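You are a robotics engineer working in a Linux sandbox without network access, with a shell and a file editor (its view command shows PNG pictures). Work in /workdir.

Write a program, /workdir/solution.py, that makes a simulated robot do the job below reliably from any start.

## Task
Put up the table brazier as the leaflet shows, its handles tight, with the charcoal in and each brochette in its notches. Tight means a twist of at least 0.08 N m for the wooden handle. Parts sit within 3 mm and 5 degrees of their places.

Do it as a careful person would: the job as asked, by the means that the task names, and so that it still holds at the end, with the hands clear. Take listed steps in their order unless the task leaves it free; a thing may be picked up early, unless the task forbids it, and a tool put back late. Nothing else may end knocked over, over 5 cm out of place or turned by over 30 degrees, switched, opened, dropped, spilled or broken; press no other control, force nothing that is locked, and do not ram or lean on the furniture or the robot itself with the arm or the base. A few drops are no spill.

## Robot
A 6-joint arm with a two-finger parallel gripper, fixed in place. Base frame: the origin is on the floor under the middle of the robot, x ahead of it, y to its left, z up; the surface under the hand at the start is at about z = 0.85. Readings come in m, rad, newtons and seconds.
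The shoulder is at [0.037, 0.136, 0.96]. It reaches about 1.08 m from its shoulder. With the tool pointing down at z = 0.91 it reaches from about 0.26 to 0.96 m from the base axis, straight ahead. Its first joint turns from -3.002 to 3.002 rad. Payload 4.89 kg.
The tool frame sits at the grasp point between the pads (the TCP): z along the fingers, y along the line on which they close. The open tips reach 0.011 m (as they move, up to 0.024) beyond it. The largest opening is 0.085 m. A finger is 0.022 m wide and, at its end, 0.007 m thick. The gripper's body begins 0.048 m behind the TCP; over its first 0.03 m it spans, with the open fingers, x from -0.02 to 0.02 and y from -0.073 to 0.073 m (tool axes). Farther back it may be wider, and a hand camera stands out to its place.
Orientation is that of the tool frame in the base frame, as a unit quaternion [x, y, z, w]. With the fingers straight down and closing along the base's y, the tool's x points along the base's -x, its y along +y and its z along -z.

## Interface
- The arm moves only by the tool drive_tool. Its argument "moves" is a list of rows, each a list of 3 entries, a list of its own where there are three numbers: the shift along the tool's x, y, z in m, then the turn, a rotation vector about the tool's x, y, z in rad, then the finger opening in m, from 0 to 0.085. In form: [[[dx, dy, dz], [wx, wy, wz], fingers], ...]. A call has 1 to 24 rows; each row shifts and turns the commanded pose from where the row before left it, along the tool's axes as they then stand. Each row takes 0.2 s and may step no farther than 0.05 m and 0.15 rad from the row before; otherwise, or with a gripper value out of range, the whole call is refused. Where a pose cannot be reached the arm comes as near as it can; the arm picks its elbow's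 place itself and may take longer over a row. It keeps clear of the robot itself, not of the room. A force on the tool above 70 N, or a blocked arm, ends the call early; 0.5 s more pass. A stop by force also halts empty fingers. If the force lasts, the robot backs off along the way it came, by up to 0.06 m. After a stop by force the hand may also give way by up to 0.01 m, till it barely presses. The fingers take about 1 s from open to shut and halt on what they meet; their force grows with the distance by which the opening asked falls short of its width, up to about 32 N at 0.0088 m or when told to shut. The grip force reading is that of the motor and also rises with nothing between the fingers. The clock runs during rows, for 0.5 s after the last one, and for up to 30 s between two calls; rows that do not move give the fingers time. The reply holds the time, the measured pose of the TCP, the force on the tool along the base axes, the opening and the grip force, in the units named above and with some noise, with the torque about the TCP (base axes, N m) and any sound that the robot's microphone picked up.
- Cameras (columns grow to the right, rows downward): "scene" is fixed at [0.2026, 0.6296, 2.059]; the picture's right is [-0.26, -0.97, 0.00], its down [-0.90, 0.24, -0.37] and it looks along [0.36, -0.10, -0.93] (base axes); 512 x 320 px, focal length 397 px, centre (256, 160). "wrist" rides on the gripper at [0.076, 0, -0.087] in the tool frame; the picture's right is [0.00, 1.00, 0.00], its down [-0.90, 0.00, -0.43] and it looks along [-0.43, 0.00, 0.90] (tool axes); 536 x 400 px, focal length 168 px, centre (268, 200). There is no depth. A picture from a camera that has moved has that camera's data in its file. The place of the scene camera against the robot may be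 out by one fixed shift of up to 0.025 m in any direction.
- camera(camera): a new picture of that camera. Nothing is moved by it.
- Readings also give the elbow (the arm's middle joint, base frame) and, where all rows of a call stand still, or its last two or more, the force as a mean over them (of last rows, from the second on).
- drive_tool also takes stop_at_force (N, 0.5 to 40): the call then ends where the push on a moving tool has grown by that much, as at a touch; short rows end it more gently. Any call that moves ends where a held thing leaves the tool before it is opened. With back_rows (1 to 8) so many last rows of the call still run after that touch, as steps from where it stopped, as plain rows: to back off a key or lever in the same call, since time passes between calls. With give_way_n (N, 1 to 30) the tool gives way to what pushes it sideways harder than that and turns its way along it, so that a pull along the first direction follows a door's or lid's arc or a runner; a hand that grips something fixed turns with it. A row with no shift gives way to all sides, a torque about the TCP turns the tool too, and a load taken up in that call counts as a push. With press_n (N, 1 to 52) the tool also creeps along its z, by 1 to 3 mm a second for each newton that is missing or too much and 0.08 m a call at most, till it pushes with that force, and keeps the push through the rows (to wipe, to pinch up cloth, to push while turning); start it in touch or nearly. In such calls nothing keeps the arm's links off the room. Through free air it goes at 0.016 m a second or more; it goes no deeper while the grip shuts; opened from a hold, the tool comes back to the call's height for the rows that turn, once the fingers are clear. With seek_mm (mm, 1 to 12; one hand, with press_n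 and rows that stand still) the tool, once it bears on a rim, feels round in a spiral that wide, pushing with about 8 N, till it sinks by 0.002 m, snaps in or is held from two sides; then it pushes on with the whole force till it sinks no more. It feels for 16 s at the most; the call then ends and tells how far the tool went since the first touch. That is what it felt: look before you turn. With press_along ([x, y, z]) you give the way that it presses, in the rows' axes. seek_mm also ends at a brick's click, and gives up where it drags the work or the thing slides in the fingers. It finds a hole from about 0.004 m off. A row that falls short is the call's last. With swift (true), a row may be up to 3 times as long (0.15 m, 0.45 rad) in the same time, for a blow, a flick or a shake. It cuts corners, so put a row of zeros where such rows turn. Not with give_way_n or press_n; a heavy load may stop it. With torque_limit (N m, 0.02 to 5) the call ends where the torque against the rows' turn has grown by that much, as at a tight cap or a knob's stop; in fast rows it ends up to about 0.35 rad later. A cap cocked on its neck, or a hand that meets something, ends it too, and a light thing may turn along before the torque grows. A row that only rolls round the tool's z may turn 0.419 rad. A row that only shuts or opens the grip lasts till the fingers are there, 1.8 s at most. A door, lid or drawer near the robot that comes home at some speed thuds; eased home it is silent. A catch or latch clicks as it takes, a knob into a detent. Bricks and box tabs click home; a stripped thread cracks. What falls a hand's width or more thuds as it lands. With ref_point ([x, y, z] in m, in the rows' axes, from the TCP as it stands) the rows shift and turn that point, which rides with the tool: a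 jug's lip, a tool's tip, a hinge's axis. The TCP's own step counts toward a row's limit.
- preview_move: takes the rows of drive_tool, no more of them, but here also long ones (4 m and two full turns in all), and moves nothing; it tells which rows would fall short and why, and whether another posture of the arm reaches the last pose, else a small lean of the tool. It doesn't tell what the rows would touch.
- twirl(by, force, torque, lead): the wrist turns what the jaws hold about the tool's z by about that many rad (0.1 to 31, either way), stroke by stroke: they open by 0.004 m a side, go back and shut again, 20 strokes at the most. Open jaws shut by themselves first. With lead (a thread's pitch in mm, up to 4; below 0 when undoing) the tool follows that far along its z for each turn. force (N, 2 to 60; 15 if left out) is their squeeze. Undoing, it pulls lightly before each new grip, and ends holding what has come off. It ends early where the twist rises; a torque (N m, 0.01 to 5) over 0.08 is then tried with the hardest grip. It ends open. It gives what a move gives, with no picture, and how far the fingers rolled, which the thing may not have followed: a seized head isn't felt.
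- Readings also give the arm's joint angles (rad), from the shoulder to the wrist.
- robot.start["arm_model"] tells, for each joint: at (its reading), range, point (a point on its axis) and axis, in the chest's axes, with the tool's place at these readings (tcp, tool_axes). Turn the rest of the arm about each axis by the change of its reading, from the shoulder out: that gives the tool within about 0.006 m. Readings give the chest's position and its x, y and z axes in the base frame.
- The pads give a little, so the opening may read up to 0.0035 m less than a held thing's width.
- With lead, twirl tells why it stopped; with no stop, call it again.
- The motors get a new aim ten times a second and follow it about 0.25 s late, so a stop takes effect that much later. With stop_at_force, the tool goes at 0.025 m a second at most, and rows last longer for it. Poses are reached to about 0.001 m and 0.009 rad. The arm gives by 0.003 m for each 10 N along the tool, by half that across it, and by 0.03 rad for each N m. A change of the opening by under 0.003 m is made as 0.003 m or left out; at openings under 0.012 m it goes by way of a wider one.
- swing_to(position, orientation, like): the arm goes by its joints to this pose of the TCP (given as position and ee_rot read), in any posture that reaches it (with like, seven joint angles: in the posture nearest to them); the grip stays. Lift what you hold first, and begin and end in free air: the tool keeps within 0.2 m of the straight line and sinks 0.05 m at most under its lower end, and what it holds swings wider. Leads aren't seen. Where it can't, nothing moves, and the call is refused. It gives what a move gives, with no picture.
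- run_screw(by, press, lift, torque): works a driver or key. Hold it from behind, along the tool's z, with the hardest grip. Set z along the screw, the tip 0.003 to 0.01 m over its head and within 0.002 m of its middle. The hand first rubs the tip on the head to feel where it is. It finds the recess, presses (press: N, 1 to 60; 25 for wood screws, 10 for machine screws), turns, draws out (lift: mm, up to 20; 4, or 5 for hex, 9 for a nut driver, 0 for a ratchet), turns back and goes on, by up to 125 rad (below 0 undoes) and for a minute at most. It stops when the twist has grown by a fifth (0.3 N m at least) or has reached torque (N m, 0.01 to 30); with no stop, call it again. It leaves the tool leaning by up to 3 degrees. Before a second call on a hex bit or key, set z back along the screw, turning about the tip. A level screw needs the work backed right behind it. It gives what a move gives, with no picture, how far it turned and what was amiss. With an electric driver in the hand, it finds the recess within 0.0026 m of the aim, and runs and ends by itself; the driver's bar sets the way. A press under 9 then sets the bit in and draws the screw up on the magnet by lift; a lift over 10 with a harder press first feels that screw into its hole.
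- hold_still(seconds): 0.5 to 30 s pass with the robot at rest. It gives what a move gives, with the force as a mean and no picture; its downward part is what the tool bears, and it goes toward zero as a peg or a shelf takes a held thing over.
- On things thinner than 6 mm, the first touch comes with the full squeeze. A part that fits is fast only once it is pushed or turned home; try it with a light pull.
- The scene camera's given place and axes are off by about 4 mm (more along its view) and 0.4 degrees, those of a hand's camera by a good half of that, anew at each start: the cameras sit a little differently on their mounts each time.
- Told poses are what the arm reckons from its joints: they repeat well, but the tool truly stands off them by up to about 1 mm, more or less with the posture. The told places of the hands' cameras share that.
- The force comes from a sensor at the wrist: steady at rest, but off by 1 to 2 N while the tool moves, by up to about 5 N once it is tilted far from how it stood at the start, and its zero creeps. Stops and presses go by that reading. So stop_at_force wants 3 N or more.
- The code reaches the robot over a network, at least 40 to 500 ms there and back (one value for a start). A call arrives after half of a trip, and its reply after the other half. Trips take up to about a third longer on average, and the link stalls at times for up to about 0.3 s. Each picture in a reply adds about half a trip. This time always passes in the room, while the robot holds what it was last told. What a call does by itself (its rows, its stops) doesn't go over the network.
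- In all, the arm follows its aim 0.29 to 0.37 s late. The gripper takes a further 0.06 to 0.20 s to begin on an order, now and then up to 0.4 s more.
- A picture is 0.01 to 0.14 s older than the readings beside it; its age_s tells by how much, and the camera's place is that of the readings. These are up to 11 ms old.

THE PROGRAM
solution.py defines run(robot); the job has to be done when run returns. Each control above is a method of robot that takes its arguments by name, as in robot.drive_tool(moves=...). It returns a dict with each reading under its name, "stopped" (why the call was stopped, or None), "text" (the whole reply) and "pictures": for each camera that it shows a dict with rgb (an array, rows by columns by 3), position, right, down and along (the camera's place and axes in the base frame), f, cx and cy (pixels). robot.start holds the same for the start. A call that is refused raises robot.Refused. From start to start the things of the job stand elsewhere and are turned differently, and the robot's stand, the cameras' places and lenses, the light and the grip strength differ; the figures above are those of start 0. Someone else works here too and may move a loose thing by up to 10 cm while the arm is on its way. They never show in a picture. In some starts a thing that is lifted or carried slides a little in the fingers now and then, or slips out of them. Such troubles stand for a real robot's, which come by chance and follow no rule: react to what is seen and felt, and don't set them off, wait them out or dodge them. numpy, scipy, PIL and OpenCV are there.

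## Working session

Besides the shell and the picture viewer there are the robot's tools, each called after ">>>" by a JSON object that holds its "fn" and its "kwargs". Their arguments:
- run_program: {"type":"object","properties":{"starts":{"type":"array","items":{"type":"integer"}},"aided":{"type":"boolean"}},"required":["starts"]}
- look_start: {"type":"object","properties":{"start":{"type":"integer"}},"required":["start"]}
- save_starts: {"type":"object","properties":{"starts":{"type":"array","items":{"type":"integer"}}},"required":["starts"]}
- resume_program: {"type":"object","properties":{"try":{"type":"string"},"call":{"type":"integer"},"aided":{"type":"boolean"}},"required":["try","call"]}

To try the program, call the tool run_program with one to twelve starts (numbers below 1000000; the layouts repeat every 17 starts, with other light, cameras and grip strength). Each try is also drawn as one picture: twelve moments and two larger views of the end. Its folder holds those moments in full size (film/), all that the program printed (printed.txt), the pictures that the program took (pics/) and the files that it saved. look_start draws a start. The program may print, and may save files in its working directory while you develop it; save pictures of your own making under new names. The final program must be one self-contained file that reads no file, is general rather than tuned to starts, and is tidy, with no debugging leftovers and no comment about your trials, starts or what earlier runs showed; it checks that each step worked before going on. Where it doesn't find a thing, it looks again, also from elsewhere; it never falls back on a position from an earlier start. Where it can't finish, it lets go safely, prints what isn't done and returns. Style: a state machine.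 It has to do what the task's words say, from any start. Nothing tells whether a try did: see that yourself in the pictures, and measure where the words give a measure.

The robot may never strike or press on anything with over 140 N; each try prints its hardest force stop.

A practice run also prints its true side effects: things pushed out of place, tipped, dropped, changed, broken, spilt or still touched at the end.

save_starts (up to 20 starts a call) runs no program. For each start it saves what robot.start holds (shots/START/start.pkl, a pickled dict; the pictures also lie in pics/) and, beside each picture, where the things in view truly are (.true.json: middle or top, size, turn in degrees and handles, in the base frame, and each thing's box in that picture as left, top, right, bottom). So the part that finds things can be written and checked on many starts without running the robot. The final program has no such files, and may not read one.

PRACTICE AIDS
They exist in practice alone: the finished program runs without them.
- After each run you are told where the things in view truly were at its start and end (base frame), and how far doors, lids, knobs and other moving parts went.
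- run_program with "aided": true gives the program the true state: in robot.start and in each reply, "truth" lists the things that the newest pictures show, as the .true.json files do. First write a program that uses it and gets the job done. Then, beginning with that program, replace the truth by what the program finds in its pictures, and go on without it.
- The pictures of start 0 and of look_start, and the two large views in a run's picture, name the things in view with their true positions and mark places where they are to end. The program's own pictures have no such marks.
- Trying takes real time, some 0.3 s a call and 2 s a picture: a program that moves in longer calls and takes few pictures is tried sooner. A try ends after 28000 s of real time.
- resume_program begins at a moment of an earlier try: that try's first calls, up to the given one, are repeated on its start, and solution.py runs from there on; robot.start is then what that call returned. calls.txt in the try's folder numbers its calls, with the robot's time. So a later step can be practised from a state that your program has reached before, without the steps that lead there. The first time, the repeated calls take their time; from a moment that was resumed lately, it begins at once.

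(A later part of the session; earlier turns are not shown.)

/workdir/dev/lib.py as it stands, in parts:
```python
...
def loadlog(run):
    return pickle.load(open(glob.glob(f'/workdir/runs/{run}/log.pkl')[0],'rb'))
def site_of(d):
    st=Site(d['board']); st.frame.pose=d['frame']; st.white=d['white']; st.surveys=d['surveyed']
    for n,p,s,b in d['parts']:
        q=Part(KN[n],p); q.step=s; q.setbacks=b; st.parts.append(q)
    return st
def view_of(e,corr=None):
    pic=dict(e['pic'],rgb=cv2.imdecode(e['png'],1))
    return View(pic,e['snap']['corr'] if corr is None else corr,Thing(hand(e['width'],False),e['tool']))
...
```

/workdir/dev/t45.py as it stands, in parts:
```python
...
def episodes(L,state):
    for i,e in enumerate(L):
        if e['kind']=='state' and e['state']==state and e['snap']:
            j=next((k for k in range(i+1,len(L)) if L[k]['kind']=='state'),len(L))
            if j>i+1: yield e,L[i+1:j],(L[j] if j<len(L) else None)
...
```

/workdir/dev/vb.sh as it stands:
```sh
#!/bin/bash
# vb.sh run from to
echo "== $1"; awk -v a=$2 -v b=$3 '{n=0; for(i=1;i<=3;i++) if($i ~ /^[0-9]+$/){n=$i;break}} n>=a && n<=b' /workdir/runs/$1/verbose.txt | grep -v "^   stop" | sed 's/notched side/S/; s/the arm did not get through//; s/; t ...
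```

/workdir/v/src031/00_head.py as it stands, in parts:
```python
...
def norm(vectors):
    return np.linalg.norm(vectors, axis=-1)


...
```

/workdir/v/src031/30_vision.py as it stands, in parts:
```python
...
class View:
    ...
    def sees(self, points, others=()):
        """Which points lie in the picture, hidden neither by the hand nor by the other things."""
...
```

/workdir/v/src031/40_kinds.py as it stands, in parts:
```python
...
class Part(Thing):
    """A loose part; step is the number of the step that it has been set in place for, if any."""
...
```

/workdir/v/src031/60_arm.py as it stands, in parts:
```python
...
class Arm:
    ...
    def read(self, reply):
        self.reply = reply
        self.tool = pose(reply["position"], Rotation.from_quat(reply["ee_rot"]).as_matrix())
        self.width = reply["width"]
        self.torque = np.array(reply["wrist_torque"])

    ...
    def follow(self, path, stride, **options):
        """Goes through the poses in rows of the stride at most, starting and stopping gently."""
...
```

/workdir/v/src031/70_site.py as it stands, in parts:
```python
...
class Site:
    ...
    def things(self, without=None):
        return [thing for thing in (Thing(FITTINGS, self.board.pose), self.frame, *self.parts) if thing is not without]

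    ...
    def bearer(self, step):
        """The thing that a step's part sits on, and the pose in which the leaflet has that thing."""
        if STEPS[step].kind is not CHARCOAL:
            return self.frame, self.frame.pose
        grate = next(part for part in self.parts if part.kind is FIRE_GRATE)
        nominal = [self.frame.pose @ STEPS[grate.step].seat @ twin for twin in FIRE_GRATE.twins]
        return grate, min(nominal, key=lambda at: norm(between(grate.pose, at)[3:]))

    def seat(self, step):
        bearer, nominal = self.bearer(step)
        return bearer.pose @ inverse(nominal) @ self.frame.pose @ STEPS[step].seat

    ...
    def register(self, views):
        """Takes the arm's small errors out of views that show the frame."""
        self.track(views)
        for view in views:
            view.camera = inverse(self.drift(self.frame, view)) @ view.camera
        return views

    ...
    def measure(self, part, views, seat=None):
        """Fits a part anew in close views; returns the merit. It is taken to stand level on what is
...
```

```bash
cd /workdir && cat dev/t64.py; cat dev/t53.py; cat dev/lib.py; cat dev/hook.py
```

```text
exec(open('/workdir/dev/t45.py').read().split("if __name__")[0])
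L=loadlog(sys.argv[1]); c=int(sys.argv[2])
e,E,nx=min(episodes(L,sys.argv[3] if len(sys.argv)>3 else 'EXAMINE'),key=lambda x:abs(x[0]['call']-c)); d=e['snap']; st=site_of(d); p=st.parts[d['part']]; vs=[view_of(x) for x in E]; o=st.things(p); B=inverse(st.board.pose)
print(e['call'],'white',st.white*100,carry(B,p.middle)*1e3); ims=[]
for v in vs:
    print('support %.2f'%support(p.shape,p.pose,[v],o),'grain %.1f'%v.grain,'merit %.2f'%st.merit(p.kind,p.pose,[v],o))
    for pts,col in p.kind.paint:
        P=carry(p.pose,pts); s=v.sample(v.image,v.pixels(P)[0][None])[0][v.sees(P,o)]
        if len(s): print('   ',col,np.median(tints(s)-st.white,0)*100,'like %.2f'%likeness(tints(s)-st.white,col).mean(),len(s),s.mean(0))
    u,w=v.pixels(p.middle)[0]; u=int(np.clip(u,150,386)); w=int(np.clip(w,110,290)); ims.append(overlay(v,[p],o,crop=(u-150,w-110,u+150,w+110),s=1.5))
m=st.measure(p,vs); print('measure %.2f'%m,carry(B,p.middle)*1e3); cat(ims,2)
exec(open('/workdir/dev/lib.py').read())
np.set_printoptions(precision=1)
# t53 run calls... : looks with the current part overlaid
L=loadlog(sys.argv[1]); ims=[]
for c in map(int,sys.argv[2:]):
    e=min(looks(L),key=lambda e:abs(e['call']-c)); d=e['snap']; st=site_of(d); v=view_of(e); B=inverse(st.board.pose)
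    p=st.parts[d['part']] if d['part'] is not None else None
    if p and d['hold'] is not None: p.pose=e['tool']@d['hold']
    u,w=v.pixels(p.middle)[0] if p else (268,200); u=int(np.clip(u,170,366)); w=int(np.clip(w,120,280))
    ims.append(overlay(v,[p] if p else [],st.things(p),crop=(u-170,w-120,u+170,w+120),s=1.25,label=f'{e["state"]} {e["call"]}'))
    if p: print(e['call'],e['state'],carry(B,p.middle)*1e3,'x',(B@p.pose)[:3,0]*100,'up',(B@p.pose)[:3,2]*100,[(carry(B,x['centre'])*1e3,x['tilt']) for x in e['truth'] or [] if p.kind.name in x['name'] and norm(p.middle-x['centre'])<.07])
cat(ims,4)
import glob,pickle,json,sys,time
for _f in sorted(glob.glob('/workdir/src/*.py')): exec(compile(open(_f).read(),_f,'exec'))
from PIL import Image, ImageDraw
np.set_printoptions(precision=4,suppress=True,linewidth=170)
def overlay(view,things,others=(),crop=None,s=2,gamma=0.75,label='',hand_too=False):
    I=Image.fromarray((255*(np.clip(view.image,0,255)/255.)**gamma).astype('u1'))
    crop=crop or (0,0,*I.size); I=I.crop(crop); I=I.resize((int(I.size[0]*s),int(I.size[1]*s)),Image.BICUBIC); d=ImageDraw.Draw(I)
    def dots(P,col):
        for u,w in (view.pixels(P)[0]+.5-crop[:2])*s: d.rectangle([u-.4,w-.4,u+.4,w+.4],fill=col)
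    for t in things:
        tr=Tracing(t.shape,t.pose,view,[o for o in others if o is not t]); dots(carry(t.pose,tr.points),'cyan')
    if hand_too:
        g=view.gripper; dots(carry(g.pose,g.shape.shown(carry(inverse(g.pose),view.eye))[0]),'yellow')
    d.text((3,3),label,fill='red'); return I
def cat(ims,cols,out='/workdir/v/o.png'):
    w=max(i.size[0] for i in ims);h=max(i.size[1] for i in ims)
    M=Image.new('RGB',(w*min(cols,len(ims)),h*((len(ims)+cols-1)//cols)))
    for k,i in enumerate(ims): M.paste(i,((k%cols)*w,(k//cols)*h))
    M.save(out)
def oldview(f,corr=HOME):
    d=pickle.load(open(f,'rb')); return View(d['pic'],corr,Thing(hand(d.get('width',0.085),False),pose(d['p'],d['R'])))
def truth_of(s):
    tr=json.load(open(glob.glob(f'/workdir/shots/{s}/pics/*scene.true.json')[0])); return tr if isinstance(tr,list) else tr['things']
def survey(s):
    d=pickle.load(open(f'/workdir/runs/009_start{s}/survey.pkl','rb'))
    vs=[View(v['pic'],HOME,Thing(hand(v['width'],False),v['tool'])) for v in d['views']]
    F=d['F'].copy(); dz=0.8922-F[2,3]; F[2,3]=0.8922; F[:3,:3]=np.eye(3)
    corr=inverse(CAMERA_MOUNT)@shift(z=-dz)@CAMERA_MOUNT
    for v in vs: v.camera=v.told@corr
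    F=fit(FRAME,F,vs,(),belief((10,10,0.05),(0.02,0.02,3)),recalibrate=True)
    truth={}
    for v in d['views']:
        for t in v['truth']: truth[(t['name'],tuple(np.round(t['centre'],2)))]=t
    return F,[v for v,w in zip(vs,d['views']) if w['tag']=='S'],[v for v,w in zip(vs,d['views']) if w['tag']=='C'],list(truth.values())
KN={k.name:k for k in KINDS}
def loadlog(run):
    return pickle.load(open(glob.glob(f'/workdir/runs/{run}/log.pkl')[0],'rb'))
def site_of(d):
    st=Site(d['board']); st.frame.pose=d['frame']; st.white=d['white']; st.surveys=d['surveyed']
    for n,p,s,b in d['parts']:
        q=Part(KN[n],p); q.step=s; q.setbacks=b; st.parts.append(q)
    return st
def view_of(e,corr=None):
    pic=dict(e['pic'],rgb=cv2.imdecode(e['png'],1))
    return View(pic,e['snap']['corr'] if corr is None else corr,Thing(hand(e['width'],False),e['tool']))
def looks(L,*states): return [e for e in L if e['kind']=='look' and (not states or e['state'] in states)]
def after(L,e): return next((x for x in L if x['kind']=='state' and x['call']>=e['call']),e)


# ======== dev hook
import pickle,time,base64,zlib
np.set_printoptions(precision=1,suppress=True,linewidth=170)
LOG=[]; VERB=[]; TQ=[]
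def say(*a): VERB.append(' '.join(str(x) for x in a))
class Counted:
    def __init__(s,r): s._r=r; s.calls=CALL0; s.start=r.start; s.Refused=r.Refused; s.truth=r.start.get('truth')
    def __getattr__(s,n):
        f=getattr(s._r,n)
        def g(**k):
            s.calls+=1; rep=f(**k)
            if rep.get('truth'): s.truth=rep['truth']
            if n!='camera': TQ.append(np.array(rep['wrist_torque']))
            if n!='camera' and rep.get('stopped'): say('   stop',s.calls,rep['stopped'][:45],np.array(rep['ft_force']))
            if n=='twirl': say('   twirl',rep.get('fingers rolled'),rep.get('strokes'),rep['position'][2],rep['wrist_torque'])
            if n!='camera' and 'sound' in rep['text'] : say('   text',s.calls,[l for l in rep['text'].split('\n') if 'sound' in l])
            return rep
        return g
def truth_near(robot,p):
    c=[x for x in robot.truth or [] if p.kind.name in x['name'] and norm(np.array(x['centre'])-p.middle)<0.025]
    return min(c,key=lambda x:norm(np.array(x['centre'])-p.middle),default=None)
def snap(job):
    st=job.site
    if st is None: return None
    return dict(board=st.board.pose,frame=st.frame.pose,white=st.white,surveyed=st.surveys,corr=job.arm.correction,aim=job.arm.aim,opening=job.arm.opening,
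        parts=[(p.kind.name,p.pose,p.step,p.setbacks) for p in st.parts],part=st.parts.index(job.part) if job.part in st.parts else None,step=job.step,hold=job.hold,taken=job.taken,
        plan=job.plan and job.plan.grasp and (job.plan.cost,tuple(job.plan.grasp),tuple(job.plan.pick),tuple(job.plan.place),job.plan.final))
def restore(job,d):
    K={k.name:k for k in KINDS}; st=job.site=Site(d['board']); st.frame.pose=d['frame']; st.white=d['white']; st.surveys=d['surveyed']
    job.arm.correction=d['corr']; job.arm.aim=d['aim']; job.arm.opening=d['opening']
    for n,p,s,b in d['parts']:
        q=Part(K[n],p); q.step=s; q.setbacks=b; st.parts.append(q)
    job.part=None if d['part'] is None else st.parts[d['part']]; job.step=d['step']; job.hold=d['hold']; job.taken=d.get('taken',d['hold'])
    if d['plan']: c,g,a,b,f=d['plan']; job.plan=Plan(c,next((x for k in ([job.part.kind] if job.part else KINDS) for x in k.grasps if np.allclose(x.reach,g[1]) and x.width==g[2]),Grasp(*g)),Stand(*a),Stand(*b),f)
RESUME=None; STOP=None; CALL0=0
def run(robot):
    t0=time.time(); robot=Counted(robot); job=Job(robot); state=State.LOCATE; cur=[state]
    LOG.append(dict(kind='start',call=0,state='',snap=None,start={k:robot.start[k] for k in ('arm_model','chest position')}))
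    if RESUME:
        name,d=pickle.loads(zlib.decompress(base64.b64decode(RESUME))); restore(job,d); state=State[name]
    look=job.arm.look
    def logged():
        pic=robot.camera(camera='wrist')['pictures']['wrist']; a=job.arm
        LOG.append(dict(kind='look',call=robot.calls,state=cur[0].name,pic={k:v for k,v in pic.items() if k!='rgb'},png=cv2.imencode('.png',np.asarray(pic['rgb']))[1],tool=a.tool,width=a.width,snap=snap(job),truth=robot.truth))
        return View(pic,a.correction,Thing(hand(a.width,whole=False),a.tool))
    job.arm.look=logged
    held=Site.held
    def err(p):
        tr=truth_near(robot,p); f=job.site.frame.pose[:3,3]; off=np.r_[np.round((f[:2]-(.642,.365))/.025)*.025+(.642,.365),.892]-f
        return '' if tr is None else 'err %s t%s'%((p.middle+off-tr['centre'])*1e3,tr['tilt'])
    def held2(s,part,taken,width,view):
        r=held(s,part,taken,width,view); d=between(inverse(taken),inverse(r)); P=job.arm.tool@r
        say('   held',robot.calls,d[:3]*1e3,d[3:5]/DEG,'sup %.2f w %.1f f %.0f'%(support(part.shape,P,[view],s.things(part)),width*1e3,job.arm.reply['finger_force']),err(Part(part.kind,P)))
        return r
    Site.held=held2
    lower=job.lower
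    def lower2(target):
        h=lower(target); P=job.arm.tool@job.hold; say('   lower',robot.calls,'h %.1f'%(h*1e3),'drift',(target[:3,3]-job.plan.place.at[:3,3])*1e3,'off',(P[:2,3]-target[:2,3])*1e3); return h
    job.lower=lower2
    back=job.back_out
    def back2(t,h):
        t0=job.arm.torque; r=back(t,h); say('   back',robot.calls,'aside %.1f'%(r*1e3),t0*100,job.arm.torque*100,TQ[-2]*100); return r
    job.back_out=back2
    try:
        while state is not State.DONE:
            cur[0]=state; LOG.append(dict(kind='state',call=robot.calls,state=state.name,snap=snap(job)))
            if STOP and STOP(job,state): break
            was=state
            try: state=getattr(job,state.name.lower())()
            except (Setback,robot.Refused) as e:
                print(robot.calls,'step',job.step,state.name,str(e)[:110]); say('!!',robot.calls,state.name,e); state=job.setback(state,e) if hasattr(job,'setback') else State.RECOVER
                continue
            p=job.part
            if was is State.EXAMINE:
                pl=job.plan; say(robot.calls,'step',job.step,p.kind.name,carry(inverse(job.site.board.pose),p.middle)*1e3,'tilt %.0f'%(angle_between(p.pose[:3,2],EZ)/DEG),'merit %.2f'%job.site.merit(p.kind,p.pose,job.views,job.site.things(p)),'plan %.1f lean %d final %d'%(pl.cost,angle_between(pl.pick.tool[:3,2],-EZ)/DEG if pl.grasp else 0,pl.final) if pl.grasp else 'NO PLAN',err(p),'t %.0f'%(time.time()-t0))
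            if was is State.CHECK:
                seat=job.site.frame.pose@STEPS[job.step].seat; FR0=shift(*np.round((job.site.frame.pose[:2,3]-(.642,.365))/.025)*.025+(.642,.365),.892); tr=truth_near(robot,p); fr=FR0
                say('   check',robot.calls,(p.middle-carry(seat,p.shape.middle))*1e3,'%.1f'%(p.misfit(seat)[1]/DEG),'grate' if p.kind is CHARCOAL else '',(job.site.seat(job.step)[:2,3]-seat[:2,3])*1e3 if p.kind is CHARCOAL else '','true',tr and (np.array(tr['centre'])-carry(fr@STEPS[job.step].seat,p.shape.middle))*1e3,tr and tr.get('tilt'))
            if was is State.REVIEW: say('review',robot.calls,state.name,job.step,[(q.step,round(q.misfit(job.site.seat(q.step))[0]*1e3,1),round(q.misfit(job.site.seat(q.step))[1]/DEG)) for q in job.site.parts if q.step is not None and q.step>1 and (q.step>13)==(p.kind in BROCHETTES)])
            if was is State.DRAG: say('drag',robot.calls)
            if was is State.SURVEY: say('survey',robot.calls,[(k.name,job.site.missing(k)) for k in KINDS if job.site.missing(k)],job.site.frame.pose[:3,3]*1e3,'t %.0f'%(time.time()-t0))
    finally:
        print('end',robot.calls,'undone',job.site and job.site.undone(),'t %.0f'%(time.time()-t0))
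        pickle.dump(LOG,open('log.pkl','wb')); open('verbose.txt','w').write('\n'.join(VERB)+'\n')
```

```bash
cd /workdir && cat src/40_kinds.py src/30_vision.py
```

```text
# ---------------------------------------------------------------- kinds of parts

# Colours as ranges of log(red / green), log(blue / green) and log(green), each less that of the table.
ANY = (-9, 9)
STEEL = ((-0.15, 0.08), (-0.07, 0.22), ANY)
SOOT = ((-0.08, 0.08), (-0.07, 0.14), (-9, -0.5))
RUST = ((0.13, 0.34), (-0.3, 0.02), (-9, -0.45))
ENAMEL = ((-9, -0.06), (-0.45, 0.05), ANY)
WOOD = ((0.17, 0.4), (-0.62, -0.22), ANY)
MINCE = ((0.35, 9), (-0.2, 0.05), ANY)
POULTRY = ((0.0, 0.37), (-9, -0.43), (-0.55, 9))
PEPPER = ((-9, -0.22), (-9, -0.33), ANY)

LYING = turn(EY, 90 * DEG)
TOP_TO_ROBOT = turn(EY, -90 * DEG)
ALONGSIDE = turn(EZ, 90 * DEG)
FLAT = turn(EX, 90 * DEG)
UPENDED = shift(z=60 * MM) @ DOWNWARD  # of a plate

# The tool's pose against the part when it holds it, and when it has come up to it. These differ
# only where the part is pinched askew and tips up as it is lifted; tip is then that turn.
# Spare is the height by which the fingertips may stay short and still get a firm bite.
Grasp = collections.namedtuple("Grasp", "tool reach width cost tip spare", defaults=(None, np.inf))


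@dataclasses.dataclass(eq=False)
class Kind:
    """What is known about one kind of part."""

    name: str
    count: int
    shape: Shape
    paint: list                 # points in it, each lot with the colour that shows there
    attitudes: list             # ways in which it may be found lying or standing
    awry: list                  # and ways in which it may lean on other things
    twins: list                 # turns that leave it looking the same
    grasps: list
    homes: tuple = ()           # its holders on the board
    rivals: tuple = ()          # small moves that a fit to its edges may fail to make
    rests: tuple = ()           # lists of places to set it down for a new grip, the handiest list first
    spills: tuple = ()          # more such lists, of places where it is only left to fall flat
    round: bool = False
    credit: float = 1.0         # how much a match of its edges means; long straight ones match by chance
    squeeze: float = WIDE_OPEN  # by how much less than its width the fingers are asked to open
    snag: float = 11 * MM       # stopped this far above its seat, it has caught on something
    leeway: float = 2.4 * MM    # how far off its seat it may be left


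def attitudes(rest, period=0, step=1):
    return [turn(EZ, yaw * DEG) @ rest for yaw in np.arange(0, max(period, step), step)]


def tilted(rest, step, pitches, rolls=(0,)):
    return [at for pitch, roll in itertools.product(pitches, rolls)
            for at in attitudes(turn(EY, pitch * DEG) @ turn(EX, roll * DEG) @ rest, 360, step)]


def pinches(bite, width, leans, cost=0.0, spare=np.inf):
    """Grasps whose lowest fingertip corner stands at the bite's origin. The fingers come down the bite's
    z and close along its y; they lean about that line, with the camera on either side."""
    tip = fingertip(width)
    for lean in leans:
        for side, half_turn in itertools.product((1, -1) if lean else (1,), spins(2)):
            angle = side * lean * DEG
            corner = carry(turn(EY, angle), (-side * PAD_HALF_WIDTH, 0, 0))
            tool = shift(-corner[0] * 0.7 * min(lean / 30, 1), 0, -corner[2]) @ turn(EY, angle) @ shift(z=-tip)
            yield Grasp(bite @ tool @ half_turn, bite @ tool @ half_turn, width, cost + lean / 30, spare=spare)


def spot(x, y, z, yaw=0):
    """A pose from millimetres and degrees."""
    return shift(x * MM, y * MM, z * MM) @ turn(EZ, yaw * DEG)


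def from_above(x, y, z):
    return spot(x, y, z) @ DOWNWARD


def from_side(z, depth):
    """A bite square to the axis of a round part, reaching past that axis by the depth."""
    return shift(z=z * MM) @ inverse(LYING) @ from_above(0, 0, -depth)


def on_table(shape, attitude, gap=0.0):
    """Places on the table in front of the board."""
    height = gap - BOARD_THICKNESS - carry(attitude, shape.corners)[:, 2].min()
    return [shift(x * MM, y * MM, height) @ attitude for x in range(-290, -160, 40) for y in range(-440, 441, 40)]


def pan_grasps():
    for x in (0, -20, 20, -40, 40):
        yield from pinches(from_above(x, 41, 5.5), 3 * MM, (0, 10, 20, 30, 40), abs(x) / 40)
    for y in (0, -20, 20):
        yield from pinches(from_above(103.5, y, 5.5) @ turn(EZ, 90 * DEG), 3 * MM, (0, 15, 30, 40), 3 + abs(y) / 40)


def grate_grasps():
    yield from pinches(from_above(0, 0, 10.5), 4 * MM, (0, 10, 20, 30, 40))


def briquette_grasps():
    yield from pinches(from_above(0, 0, -3.5), 28 * MM, (0, 10, 20, 32, 45, 58))
    yield from pinches(from_above(0, 0, 2.5), 28 * MM, (0, 15), 2.5)
    yield from pinches(from_above(0, 0, -7), 28 * MM, (35, 45, 55), 2)
    for z, (depth, cost) in itertools.product((0, 5), ((6, 1), (3, 2.5))):
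        yield from pinches(from_side(z, depth), 28 * MM, (0, 8, 15, 22, 30), cost + z / 4)
    for depth, cost in ((6, 2), (0, 2.5), (-4, 3.5)):
        yield from pinches(from_side(0, depth) @ ALONGSIDE, 21 * MM, (0, 15, 30, 45), cost)
    for yaw, width in ((10, 30.5), (22, 32.5), (35, 33), (50, 32.5), (62, 30.5)):
        for side in (1, -1):
            yield from pinches(from_side(0, 8) @ turn(EZ, side * yaw * DEG), width * MM, (0, 11, 22, 34, 46), 5)


def plate_grasps(offsets):
    """By the faces if it stands or leans. A plate that lies about flat is taken by its edges, or, if its
    top edge juts out over that of the board, scooped up with one finger under it."""
    for x in offsets:
        cost, lying = abs(x) / 30, shift(x * MM, 0, 30 * MM) @ inverse(FLAT)
        yield from pinches(from_above(x, 0, 42), 3 * MM, (0, 10, 20, 30, 40), cost)
        yield from pinches(from_above(x, 0, 50), 3 * MM, (0, 20), cost + 4)
        yield from pinches(UPENDED @ from_above(x, 0, 48), 3 * MM, (0, 20), cost)
        for roll, depth in itertools.product(np.array((0, -5, 5, -10, 10, -16, 16)) * DEG, (2.2, 1.1, 0) * (abs(x) < 40)):
            bite = lying @ turn(EX, roll) @ from_above(0, 0, -depth - 30 * abs(math.sin(roll)))
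            width = round(60 * math.cos(roll) + 3 * abs(math.sin(roll))) * MM
            yield from pinches(bite, width, (0,), cost + 12 * abs(roll) + 2 * (2.2 - depth), (depth - 0.8) * MM)
    top, tip = np.array([0, 0, 60 * MM]), turn(EX, -35 * DEG)
    for grasp in pinches(from_above(0, 0, 52.5), 3 * MM, (0,)):
        reach = pose(top - carry(tip, top) + carry(tip, 6.1 * MM * EY) - 1 * MM * EZ) @ tip @ grasp.tool
        yield Grasp(grasp.tool, reach, 3 * MM, 0, tip)


def handle_grasps():
    yield from pinches(from_above(0, 0, -2), 30 * MM, (0, 3, 6, 35, 45, 55))
    yield from pinches(DOWNWARD @ from_above(0, 0, -15), 30 * MM, (35, 45, 55), 2)
    for z, (depth, cost) in itertools.product((6, 12, 18, 0, -4), ((7, 1), (4, 2), (2.2, 4))):
        yield from pinches(from_side(z, depth), 30 * MM, (0, 15, 30), cost + abs(z - 6) / 6)
    for depth, cost in ((7, 3), (1.5, 3.5)):
        yield from pinches(from_side(-3, depth) @ ALONGSIDE, 46 * MM, (0, 15, 30), cost)


def brochette_grasps():
    for z, cost in ((-75, 0), (-86, 0.3), (-98, 0.8)):
        for depth, extra in ((7.5, 0), (4, 0.7)):
            yield from pinches(from_side(z, depth), 12 * MM, (0, 15, 30), cost + extra)


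def brochette_kind(name, shape, colour):
    paint = [(box((0,), (0,), range(-34, 35, 17)), colour), (box((0,), (0,), (-104, -86, -68)), WOOD)]
    rack = tuple(spot(45.5, -252 - 39 * k, 16) @ LYING for k in range(6))
    rivals = [turn(spin[:3, 0], 9 * DEG) for spin in spins(4)] + [shift(z=z * MM) for z in (-12, 12)]
    return Kind(name, 2, shape, paint, attitudes(LYING, 360, 3), tilted(LYING, 4, range(-60, 61, 10)), spins(24),
                list(brochette_grasps()), homes=rack, rivals=tuple(rivals), rests=(on_table(shape, LYING),),
                round=True, squeeze=4 * MM, leeway=1.8 * MM)


def plate_kind(name, shape, holders, offsets):
    end = shape.corners[:, 0].max() / MM
    paint = [(box(np.linspace(8 - end, end - 8, 6), (0,), (10, 36, 48)), ENAMEL)]
    standing_or_flat = attitudes(HOME, 180, 3) + attitudes(FLAT, 360, 4)
    awry = tilted(HOME, 660 // end, np.arange(-3, 4) * min(900 / end, 14), (15, 35, 55, 72, 90))
    rivals = [shift(x * MM) for x in (-38, -19, 19, 38)] + [turn(EX, lean * DEG) for lean in (-3.5, 3.5)] + [UPENDED]
    jutting = [spot(-78, y, 1.5, -90) @ FLAT for y in range(-400, 401, 40)]
    spills = [on_table(shape, ALONGSIDE @ turn(EX, roll * DEG), 3 * MM) for roll in (90, 78, 102, 45, -45, 135, -135)]
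    return Kind(name, 2, shape, paint, standing_or_flat, awry, spins(2), list(plate_grasps(offsets)), homes=tuple(holders),
                rivals=tuple(rivals), rests=(jutting,), spills=tuple(spills), credit=0.8, squeeze=6 * MM, snag=16 * MM)


TRAY_AWRY = tilted(HOME, 5, (0, 8, 16), (-20, 0, 20))
ASH_PAN = Kind("ash pan", 1, PAN, [(box((-85, -40, 0, 40, 85), (-25, 25), (3,)), STEEL)],
               attitudes(HOME, 180, 3), TRAY_AWRY, spins(2), list(pan_grasps()),
               rivals=tuple(pose(3 * MM * spin[:3, 0]) for spin in spins(4)), rests=(on_table(PAN, ALONGSIDE),),
               leeway=1.5 * MM)
FIRE_GRATE = Kind("grate", 1, GRATE, [(box((-100, -68, -34, 0, 34, 68, 100), (-39, 0, 39), (4,)), RUST)],
                  attitudes(HOME, 180, 3), TRAY_AWRY, spins(2), list(grate_grasps()),
                  rests=(on_table(GRATE, ALONGSIDE),), leeway=1.2 * MM)
CHARCOAL = Kind("briquette", 6, BRIQUETTE, [(box((-6, 6), (-6, 6), (-4, 4)), SOOT)],
                attitudes(HOME) + attitudes(LYING, 180, 15), tilted(HOME, 20, (0, 30, 60, 90)),
                spins(24) + [spin @ DOWNWARD for spin in spins(24)], list(briquette_grasps()),
                rests=(on_table(BRIQUETTE, HOME), on_table(BRIQUETTE, TOP_TO_ROBOT)),
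                round=True, squeeze=4.5 * MM, snag=2.2 * MM)
END = plate_kind("end plate", END_PLATE, [spot(-68, y, 0) for y in (-208, 208)], (0, -15, 15))
NOTCHED_SIDE = plate_kind("notched side", SIDE, [spot(100.5, y, 0, 90) for y in (-120, 120)], (0, -34, 34, -68, 68))
KNOB = Kind("handle", 2, HANDLE, [(box((-5, 5), (-5, 5), (-18, 12)), WOOD)],
            [HOME, DOWNWARD] + attitudes(LYING, 360, 12), tilted(LYING, 15, (-90, -55, -25, 0, 25, 55, 90)),
            spins(24), list(handle_grasps()), rests=(on_table(HANDLE, HOME), on_table(HANDLE, TOP_TO_ROBOT)), round=True)
KEFTA = brochette_kind("kefta brochette", SAUSAGE, MINCE)
CHICKEN = brochette_kind("chicken brochette", CUBES, POULTRY)
PEPPERS = brochette_kind("pepper brochette", CUBES, PEPPER)
BROCHETTES = (KEFTA, PEPPERS, CHICKEN)
KINDS = (NOTCHED_SIDE, END, *BROCHETTES, FIRE_GRATE, ASH_PAN, CHARCOAL, KNOB)

# The leaflet's steps: a kind of part and its seat in the frame's axes.
Step = collections.namedtuple("Step", "kind seat")
STEPS = ([Step(ASH_PAN, spot(0, 0, 0, 90)), Step(FIRE_GRATE, spot(0, 0, 16, 90))]
         + [Step(CHARCOAL, spot(-y, x, 30.5)) for x, y in RINGS]
         + [Step(END, spot(0, y, 0)) for y in (115.5, -115.5)]
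         + [Step(NOTCHED_SIDE, spot(x, 0, 0, 90)) for x in (50.5, -50.5)]
         + [Step(KNOB, spot(0, y, 26)) for y in (160, -160)]
         + [Step(kind, spot(0, y, 55.3) @ LYING)
            for kind, y in zip((KEFTA, CHICKEN, PEPPERS, PEPPERS, CHICKEN, KEFTA), NOTCHES)])
FIRST_BROCHETTE = len(STEPS) - len(NOTCHES)


class Part(Thing):
    """A loose part; step is the number of the step that it has been set in place for, if any."""

    def __init__(self, kind, at):
        super().__init__(kind.shape, at)
        self.kind = kind
        self.step = None
        self.setbacks = 0

    def tilt(self, place):
        """The angle between the part's axis and that of a place."""
        return min(angle_between((self.pose @ twin)[:3, 2], place[:3, 2]) for twin in self.kind.twins)

    def misfit(self, place):
        """By how far and by what angle the part is off a place, whichever way round it may sit."""
        distance = norm(self.middle - carry(place, self.shape.middle))
        if self.kind.round:
            return distance, self.tilt(place)
        return distance, min(norm(between(self.pose @ twin, place)[3:]) for twin in self.kind.twins)


# ---------------------------------------------------------------- pictures and edge fits

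class View:
    """A picture with its camera's pose, and the hand as it stood in it."""

    def __init__(self, picture, correction=HOME, gripper=None):
        axes = Rotation.from_matrix(np.array([picture[k] for k in ("right", "down", "along")]).T).as_matrix()
        self.told = pose(picture["position"], axes)
        self.camera = self.told @ correction
        self.gripper = gripper
        self.focal = picture["f"]
        self.centre = np.array([picture["cx"], picture["cy"]]) - 0.5
        self.image = cv2.GaussianBlur(np.asarray(picture["rgb"], np.float32), (0, 0), 0.6)
        self.size = np.array(self.image.shape[1::-1])
        self.grain = np.percentile(norm(self.image[:, 1:] - self.image[:, :-1]), 40)

    @property
    def eye(self):
        return self.camera[:3, 3]

    def pixels(self, points):
        """Where points of the base frame show, and which of them lie in the picture."""
        local = carry(inverse(self.camera), points)
        spots = local[..., :2] / np.maximum(local[..., 2:], 1e-6) * self.focal + self.centre
        return spots, ((spots > 3) & (spots < self.size - 4)).all(-1)

    def sample(self, image, spots, method=cv2.INTER_LINEAR):
        return cv2.remap(image, spots.astype(np.float32), None, method, borderMode=cv2.BORDER_REPLICATE)

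    def sees(self, points, others=()):
        """Which points lie in the picture, hidden neither by the hand nor by the other things."""
        free = self.pixels(points)[1]
        blockers = [(thing, 0.3 * MM) for thing in others] + [(self.gripper, 0.8 * MM)] * bool(self.gripper)
        for thing, margin in blockers:
            if free.any():
                free[free] = ~thing.hides(self.eye, points[free], margin)
        return free

    def strength(self, contrast):
        """A contrast across an edge on a scale from 0 (grain) to 1 (plain edge)."""
        return np.clip((contrast - self.grain) / (12 + 2 * self.grain), 0, 1)

    def nearest_edges(self, spots, normals, reach):
        """How far along each normal the likeliest edge lies, in pixels, and how strong it is."""
        steps = np.arange(-reach - 1, reach + 1.01, 0.5)
        lines = spots[:, None] + steps[:, None] * normals[:, None]
        aside = normals[:, None, ::-1] * (-1, 1)
        profile = sum(self.sample(self.image, lines + k * aside, cv2.INTER_CUBIC) for k in (-1, 0, 1)) / 3
        slope = norm(profile[:, 2:] - profile[:, :-2])
        before, here, after = slope[:, :-2], slope[:, 1:-1], slope[:, 2:]
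        merit = np.sqrt(here) * (here >= before) * (here >= after) * np.exp(-(steps[2:-2] / reach) ** 2)
        best = np.arange(len(spots)), merit.argmax(1)
        bend = np.minimum(before[best] - 2 * here[best] + after[best], -1e-6)
        offsets = steps[2:-2][best[1]] + np.clip(0.25 * (before[best] - after[best]) / bend, -0.5, 0.5)
        return offsets, self.strength(here[best]) * (merit[best] > 0)


class Tracing:
    """The edges of a shape that show in one view, to be laid over the picture."""

    def __init__(self, shape, at, view, others):
        self.view = view
        points, ways, outline = shape.shown(carry(inverse(at), view.eye))
        free = view.sees(carry(at, points), others)
        self.points, self.ways, self.outline = points[free], ways[free], outline[free]
        self.share = free.mean() if len(free) else 0.0

    def compare(self, at, reach):
        """Offsets to the picture's edges, their weights, and how the offsets change with the points."""
        view = self.view
        relative = inverse(view.camera) @ at
        local = carry(relative, self.points)
        depth = np.maximum(local[:, 2:], 0.01)
        ways = self.ways @ relative[:3, :3].T
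        along = (ways[:, :2] - local[:, :2] * ways[:, 2:] / depth) * view.focal / depth
        normals = unit(along)[:, ::-1] * (-1, 1)
        offsets, strengths = view.nearest_edges(local[:, :2] / depth * view.focal + view.centre, normals, reach)
        lengths = np.minimum(norm(along) * 2 * MM, 2.5)
        pull = np.c_[normals, -(normals * local[:, :2]).sum(1) / depth[:, 0]] * view.focal / depth
        return offsets, strengths, lengths, pull, local, relative

    def support(self, at):
        """How much of the traced edges the picture bears out, and how long they are in pixels."""
        offsets, strengths, lengths = self.compare(at, 2)[:3]
        weights = lengths * np.where(self.outline, 1, 0.3)
        return weights @ (strengths * np.exp(-(offsets / 1.1) ** 2)) / weights.sum(), weights.sum()


def tracings(shape, at, views, others):
    traced = [Tracing(shape, at, view, others) for view in views]
    return [tracing for tracing in traced if len(tracing.points) >= 8]


def support(shape, at, views, others=()):
    """The share of a shape's edges that the views bear out."""
    results = np.array([tracing.support(at) for tracing in tracings(shape, at, views, others)]).reshape(-1, 2)
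    return results[:, 0] @ results[:, 1] / (results[:, 1].sum() + 10)


def belief(shifts, turns, about=HOME):
    """How firmly a pose is held to its prior, from standard deviations in millimetres and degrees
    along the axes of a pivot, which is given in the pose's own axes."""
    axes = about[:3, :3].T
    at_pivot = np.block([[axes, axes @ np.cross(np.eye(3), about[:3, 3]).T], [np.zeros((3, 3)), axes]])
    scaled = at_pivot / np.r_[np.broadcast_to(shifts, 3) * MM, np.broadcast_to(turns, 3) * DEG][:, None]
    return scaled.T @ scaled


def fit(shape, start, views, others, firmness, reaches=(5, 3, 2, 1.5), prior=None, recalibrate=False):
    """The pose near the start that lays the shape's edges on those of the views.

    With recalibrate, the camera's place on its mount is fitted too and the views are corrected.
    """
    at, prior = start, start if prior is None else prior
    stiffness = block_diag(firmness, belief(4, 0.5) if recalibrate else belief(1e-3, 1e-4))
    for reach in reaches:
        traced = tracings(shape, at, views, others)
        for _ in range(3 if traced else 0):
            remount = between(views[0].told, views[0].camera) * recalibrate
            matrix, vector = stiffness, -stiffness @ np.r_[between(prior, at), remount]
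            for tracing in traced:
                offsets, strengths, lengths, pull, local, relative = tracing.compare(at, reach)
                own = pull @ relative[:3, :3]
                rows = np.c_[own, np.cross(tracing.points, own), -pull, -np.cross(local, pull)]
                weights = strengths * lengths * np.where(tracing.outline, 0.3, 0.15) / (1 + (offsets / (0.35 * reach)) ** 2)
                matrix = matrix + rows.T @ (rows * weights[:, None])
                vector = vector + rows.T @ (weights * offsets)
            step = np.linalg.solve(matrix, vector)
            at = at @ nudge(step[:6])
            for view in views if recalibrate else ():
                view.camera = view.camera @ nudge(step[6:])
    return at
```

```bash
cd /workdir && python3 dev/t64.py 031_start55 460 CHECK
```

```text
459 white [  9.9 -15.  494.3] [-22.5  67.5  60.7]
support 0.33 grain 1.6 merit 0.33
    ((-0.08, 0.08), (-0.07, 0.14), (-9, -0.5)) [ -1.5   4.6 -95.8] like 1.00 8 [50.2 45.4 40.3]
support 0.17 grain 1.5 merit 0.17
    ((-0.08, 0.08), (-0.07, 0.14), (-9, -0.5)) [  -0.9    4.1 -127.8] like 1.00 8 [34.4 30.5 26.5]
support 0.24 grain 1.6 merit 0.24
    ((-0.08, 0.08), (-0.07, 0.14), (-9, -0.5)) [ -1.9   4.6 -99.9] like 1.00 8 [48.9 44.5 39.2]
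support 0.25 grain 1.6 merit 0.25
    ((-0.08, 0.08), (-0.07, 0.14), (-9, -0.5)) [   5.     0.8 -167.4] like 0.68 8 [24.3 20.5 16.8]
measure 0.38 [-22.5  67.5  60.7]
```

View /workdir/v/o.png

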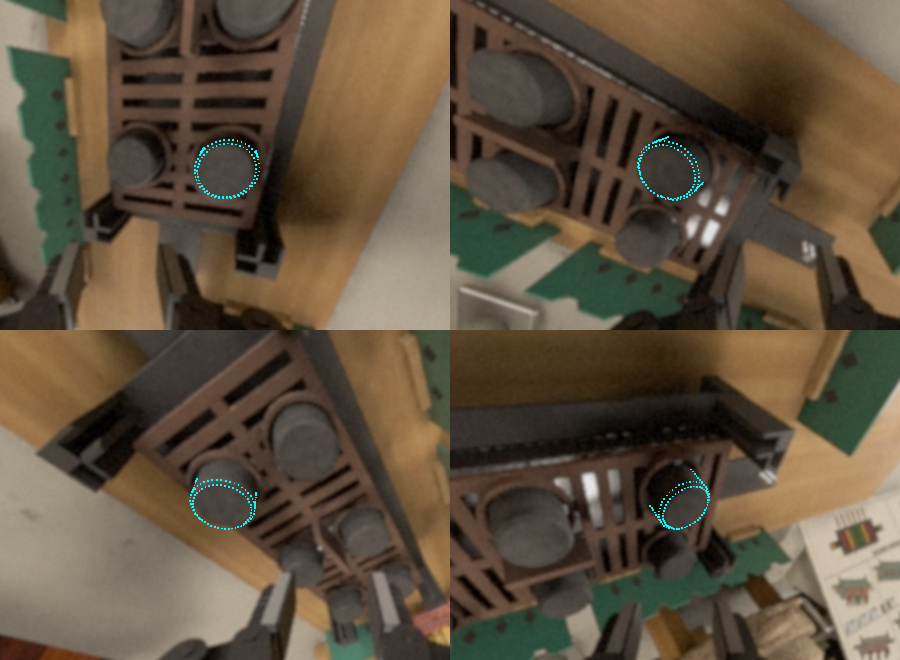

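```bash
cd /workdir && cat dev/t45.py | head -30; cat > dev/t70.py <<'EOF'
exec(open('/workdir/dev/t45.py').read().split("if __name__")[0])
from multiprocessing import Pool
def one(run):
    L=loadlog(run); out=[]
    for e,E,nx in episodes(L,'CHECK'):
        d=e['snap']; st=site_of(d); p=st.parts[d['part']]
        if p.kind is not CHARCOAL or not E: continue
        vs=st.register([view_of(x) for x in E[:2]]); st.follow(st.bearer(d['step'])[0],vs)
        m=st.measure(p,vs,st.seat(d['step'])); neg=[]
        for s in range(d['step']+1,8):
            if any(q.step==s for q in st.parts): continue
            q=Part(CHARCOAL,st.seat(s))
            if np.mean([v.sees(q.points,st.things()).mean() for v in vs])>.6 and norm(q.middle-p.middle)<.06:
                neg.append(st.measure(q,vs,st.seat(s)))
        out.append((m,neg))
    return run,out
if __name__=='__main__':
    runs=[os.path.basename(r) for g in sys.argv[1:] for r in sorted(glob.glob('/workdir/runs/'+g))]
    for run,out in Pool(2).imap(one,runs):
        print(run,'pos',' '.join('%.2f'%m for m,_ in out),'| neg',' '.join('%.2f'%n for _,ns in out for n in ns))
EOF
sed -i '1a import os' dev/t70.py; time python3 dev/t70.py '031_*' '028_*'
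```

```text
exec(open('/workdir/dev/lib.py').read())
np.set_printoptions(precision=1)
import os
def episodes(L,state):
    for i,e in enumerate(L):
        if e['kind']=='state' and e['state']==state and e['snap']:
            j=next((k for k in range(i+1,len(L)) if L[k]['kind']=='state'),len(L))
            if j>i+1: yield e,L[i+1:j],(L[j] if j<len(L) else None)
if __name__=='__main__':
  rows=[]
  for run in sorted(glob.glob('/workdir/runs/024_start*'))[int(sys.argv[1])::2]:
    L=loadlog(os.path.basename(run))
    for e,E,nx in episodes(L,'CHECK'):
        d=e['snap']
        if not 8<=d['step']<=11: continue
        st=site_of(d); p=st.parts[d['part']]; vs=st.register([view_of(x) for x in E[:2]]); seat=st.seat(d['step']); o=st.things(p); room=st.room(p)
        FR0=shift(*np.round((st.frame.pose[:2,3]-(.642,.365))/.025)*.025+(.642,.365),.892)
        tr=min((x for y in E for x in y['truth'] if x['name']==p.kind.name),key=lambda x:norm(np.array(x['centre'])-p.middle),default=None)
        if tr is None: continue
        t=carry(inverse(FR0@STEPS[d['step']].seat),tr['centre'])-p.shape.middle
        def show(at):
            at=min((at@w for w in p.kind.twins),key=lambda w:norm(between(seat,w)[3:])); return '%s %4.1f'%((carry(inverse(seat)@at,p.shape.middle)-p.shape.middle)*1e3,between(seat,at)[3]/DEG)
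        m,at=st.refine(p.kind,[p.pose],vs,o,room); m2=st.measure(p,vs,seat)
        edge=[abs(unit(v.eye-p.middle)@seat[:3,1]) for v in vs]
        print(run[-7:],d['step'],'true',t*1e3,tr['tilt'],'free %.2f'%m,show(at),'final %.2f'%m2,show(p.pose),'%.2f %.2f'%tuple(edge))
031_start52 pos 0.59 0.62 0.63 0.64 0.69 0.62 | neg 0.32 0.28 0.36
031_start53 pos 0.58 0.69 0.64 0.67 0.68 0.63 | neg 0.18 0.23 0.32
031_start55 pos 0.45 0.48 0.55 0.43 0.48 0.41 | neg 0.16 0.22 0.14
031_start56 pos 0.71 0.65 0.65 0.74 0.70 0.66 | neg 0.27 0.30 0.32
031_start57 pos 0.60 0.63 0.59 0.63 0.57 0.65 | neg 0.24 0.26 0.32
031_start59 pos 0.77 0.74 0.77 0.72 0.74 0.70 | neg 0.26 0.31 0.30
031_start60 pos 0.45 0.51 0.49 0.51 0.54 0.43 0.62 | neg 0.23 0.19 0.21
031_start62 pos 0.58 0.63 0.67 0.63 0.66 0.64 | neg 0.24 0.34 0.29
031_start63 pos 0.61 0.71 0.64 0.67 0.66 0.64 | neg 0.29 0.31 0.35
031_start64 pos 0.55 0.63 0.60 0.62 0.70 0.61 | neg 0.28 0.23 0.36
031_start65 pos 0.79 0.72 0.66 0.75 0.76 0.71 | neg 0.25 0.37 0.26
031_start67 pos 0.62 0.66 0.64 0.66 0.67 0.65 | neg 0.25 0.24 0.24
028_start34 pos 0.52 0.52 0.56 0.55 0.58 0.55 | neg 0.24 0.23 0.25
028_start35 pos 0.66 0.70 0.68 0.68 0.72 0.70 | neg 0.25 0.29 0.35
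028_start37 pos 0.48 0.57 0.52 0.53 0.59 0.56 | neg 0.21 0.20 0.21
028_start39 pos 0.47 0.49 0.50 0.42 0.56 0.45 | neg 0.23 0.20 0.26
028_start40 pos 0.69 0.61 0.61 0.68 0.72 0.67 | neg 0.27 0.24 0.22
028_start41 pos 0.62 0.67 0.62 0.64 0.71 0.69 | neg 0.34 0.32 0.35
028_start43 pos 0.61 0.71 0.64 0.61 0.71 | neg 0.26 0.31 0.34
028_start44 pos 0.64 0.71 0.62 0.65 0.68 0.65 | neg 0.24 0.30 0.29
028_start46 pos 0.70 0.72 0.71 0.79 0.72 0.71 | neg 0.27 0.32 0.35
028_start48 pos 0.76 0.68 0.73 0.69 0.74 0.71 | neg 0.27 0.34 0.32
028_start49 pos 0.56 0.66 0.58 0.58 0.64 0.59 | neg 0.16 0.23 0.23
028_start50 pos 0.46 0.57 0.52 0.46 0.55 0.49 | neg 0.14 0.15 0.26
real	2m12.547s
user	4m18.555s
sys	0m1.046s
```

```bash
cd /workdir && cat runs/031_start56/printed.txt | cut -c1-160 | head -40; dev/vb.sh 031_start56 430 700
```

```text
194 step 5 CARRY DROP at [-66 -59  80]
276 step 6 SET the briquette does not go into its place
393 step 9 CARRY DROP at [ -24 -131  118]
448 step 9 DRAG there is no way to take the end plate
458 step 9 EXAMINE the end plate is not where it was
476 step 9 EXAMINE the end plate is not where it was
484 step 9 EXAMINE there is no view of the end plate
484 step 9 EXAMINE there is no view of the end plate
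535 step 9 EXAMINE the end plate is not where it was
591 step 10 CARRY DROP at [ 36 -74 152]
633 step 10 CHECK the notched side is off its place by 5.6 mm and 2.9 degrees
666 step 10 CHECK the notched side is off its place by 5.5 mm and 3.2 degrees
716 step 10 CHECK the notched side is off its place by 5.4 mm and 0.3 degrees
748 step 10 CHECK the notched side is off its place by 5.4 mm and 3.1 degrees
777 step 10 CHECK the notched side is off its place by 5.4 mm and 0.3 degrees
843 step 10 CHECK the notched side is off its place by 5.5 mm and 3.0 degrees
876 step 10 CHECK the notched side is off its place by 5.6 mm and 0.5 degrees
908 step 10 CHECK the notched side is off its place by 5.4 mm and 0.2 degrees
981 step 10 CHECK the notched side is off its place by 5.4 mm and 3.3 degrees
1011 step 10 CHECK the notched side is off its place by 5.3 mm and 0.3 degrees
1046 step 10 CHECK the notched side is off its place by 5.3 mm and 1.1 degrees
1097 step 10 CHECK the notched side is off its place by 5.4 mm and 3.0 degrees
1130 step 10 CHECK the notched side is off its place by 5.3 mm and 0.7 degrees
1161 step 10 CHECK the notched side is off its place by 5.5 mm and 2.9 degrees
not done: notched side, notched side, handle, handle, kefta brochette, chicken brochette, pepper brochette, pepper brochette, chicken brochette, kefta brochette
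end 1163 undone [10, 11, 12, 13, 14, 15, 16, 17, 18, 19] t 4553
== 031_start56
survey 443 [] [692.  315.5 892.3] t 1998
448 step 9 end plate [164.  551.8 108.3] tilt 57 merit 0.43 NO PLAN  t 2031
!! 448 DRAG there is no way to take the end plate
!! 458 EXAMINE the end plate is not where it was
!! 476 EXAMINE the end plate is not where it was
!! 484 EXAMINE there is no view of the end plate
!! 484 EXAMINE there is no view of the end plate
survey 523 [] [692.  315.5 892.3] t 2796
!! 535 EXAMINE the end plate is not where it was
548 step 9 end plate [-98.1 -81.4   1.6] tilt 90 merit 0.65 plan 8.2 lean 54 final 1 err [-0.   0.5  0.7] t90 t 2893
   held 557 [-0.   0.8 -0. ] [-0. -0.] sup 0.76 w 2.7 f 27 err [ 0.  -0.1  0.2] t55
   held 562 [ 0.  -0.3  0. ] [0. 0.] sup 0.76 w 2.7 f 26 err [ 0.1 -0.5 -0.3] t0
   lower 567 h 0.2 drift [-0.1  0.   0. ] off [ 0.3 -0.1]
   check 574 [-0.1  0.1  0.4] 0.1   true [-0.  -0.5  0. ] 0
579 step 10 S [ 100.8 -120.1   30.6] tilt 2 merit 0.70 plan 2.5 lean 2 final 1 err [-0.1 -0.   0.6] t2 t 2996
   held 586 [ 0.1 -0.1 -0. ] [-0.  0.] sup 0.91 w 2.7 f 28 err [0.  0.2 1. ] t2
!! 591 CARRY DROP at [ 36 -74 152]
606 step 10 S [101.9 120.   30.2] tilt 4 merit 0.70 plan 2.6 lean 10 final 1 err [-0.2  0.1  0.1] t4 t 3121
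   held 616 [0.1 0.4 0. ] [ 0. -0.] sup 0.89 w 2.7 f 28 err [-0.1  0.2 -0.4] t4
   held 619 [ 0.1 -0.1 -0. ] [-0.  0.] sup 0.84 w 2.7 f 28 err [-0.6  0.3 -0.3] t0
   lower 623 h 5.2 drift [-0.   0.2 -0.1] off [0.1 0.4]
!! 633 CHECK the S is off its place by 5.6 mm and 2.9 degrees
637 step 10 S [49.1  0.9 65.5] tilt 3 merit 0.65 plan 2.5 lean 2 final 1 err [ 0.2 -0.1  0.5] t3 t 3236
   held 645 [-0.1  0.1 -0. ] [-0.  0.] sup 0.89 w 2.7 f 27 err [0.1 0.1 0.1] t3
   held 647 [-0.1  0.2 -0. ] [-0. -0.] sup 0.91 w 2.7 f 27 err [-0.5  0.2  0.5] t0
   lower 655 h 5.5 drift [-0.   0.  -0.1] off [0.2 0.6]
!! 666 CHECK the S is off its place by 5.5 mm and 3.2 degrees
survey 687 [] [692.  315.5 892.3] t 3382
691 step 10 S [49.1  1.3 65.6] tilt 3 merit 0.64 plan 2.5 lean 2 final 1 err [0.1 0.3 0.5] t3 t 3397
   held 698 [-0.   0.3  0. ] [ 0. -0.] sup 0.87 w 2.7 f 27 err [ 0.2  0.  -0.2] t3
   held 700 [0.  0.1 0. ] [0. 0.] sup 0.82 w 2.7 f 27 err [-0.1  0.   0.1] t0
```

```bash
cd /workdir && python3 dev/t53.py 031_start56 586 598 604 626 629 632 660 663
```

```text
586 CARRY [ 101.1 -120.    50.9] x [  -0. -100.   -0.] up [ 3.9 -0.1 99.9] [(array([ 100.9, -120.6,   49.7]), 2)]
604 EXAMINE [101.5 120.1  30.6] x [ -0.2 100.    0. ] up [  2.6  -0.  100. ] [(array([102. , 119.5,  29.8]), 4)]
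627 CHECK [50.5  0.2 59.9] x [  -0. -100.   -0.] up [ -0.  -0. 100.] [(array([49. ,  0.5, 64.7]), 3)]
629 CHECK [50.5  0.2 59.9] x [  -0. -100.   -0.] up [ -0.  -0. 100.] [(array([49. ,  0.5, 64.7]), 3)]
631 CHECK [49.3  0.8 65.3] x [   0.1 -100.     1.9] up [-5.5  1.9 99.8] [(array([49. ,  0.5, 64.7]), 3)]
659 CHECK [50.5  0.  59.9] x [ -0. 100.   0.] up [ -0.  -0. 100.] [(array([49. ,  0.5, 64.7]), 3)]
663 CHECK [49.4  1.3 65.2] x [ -0.1 100.   -2.6] up [-5.3  2.5 99.8] [(array([49. ,  0.5, 64.7]), 3)]
```

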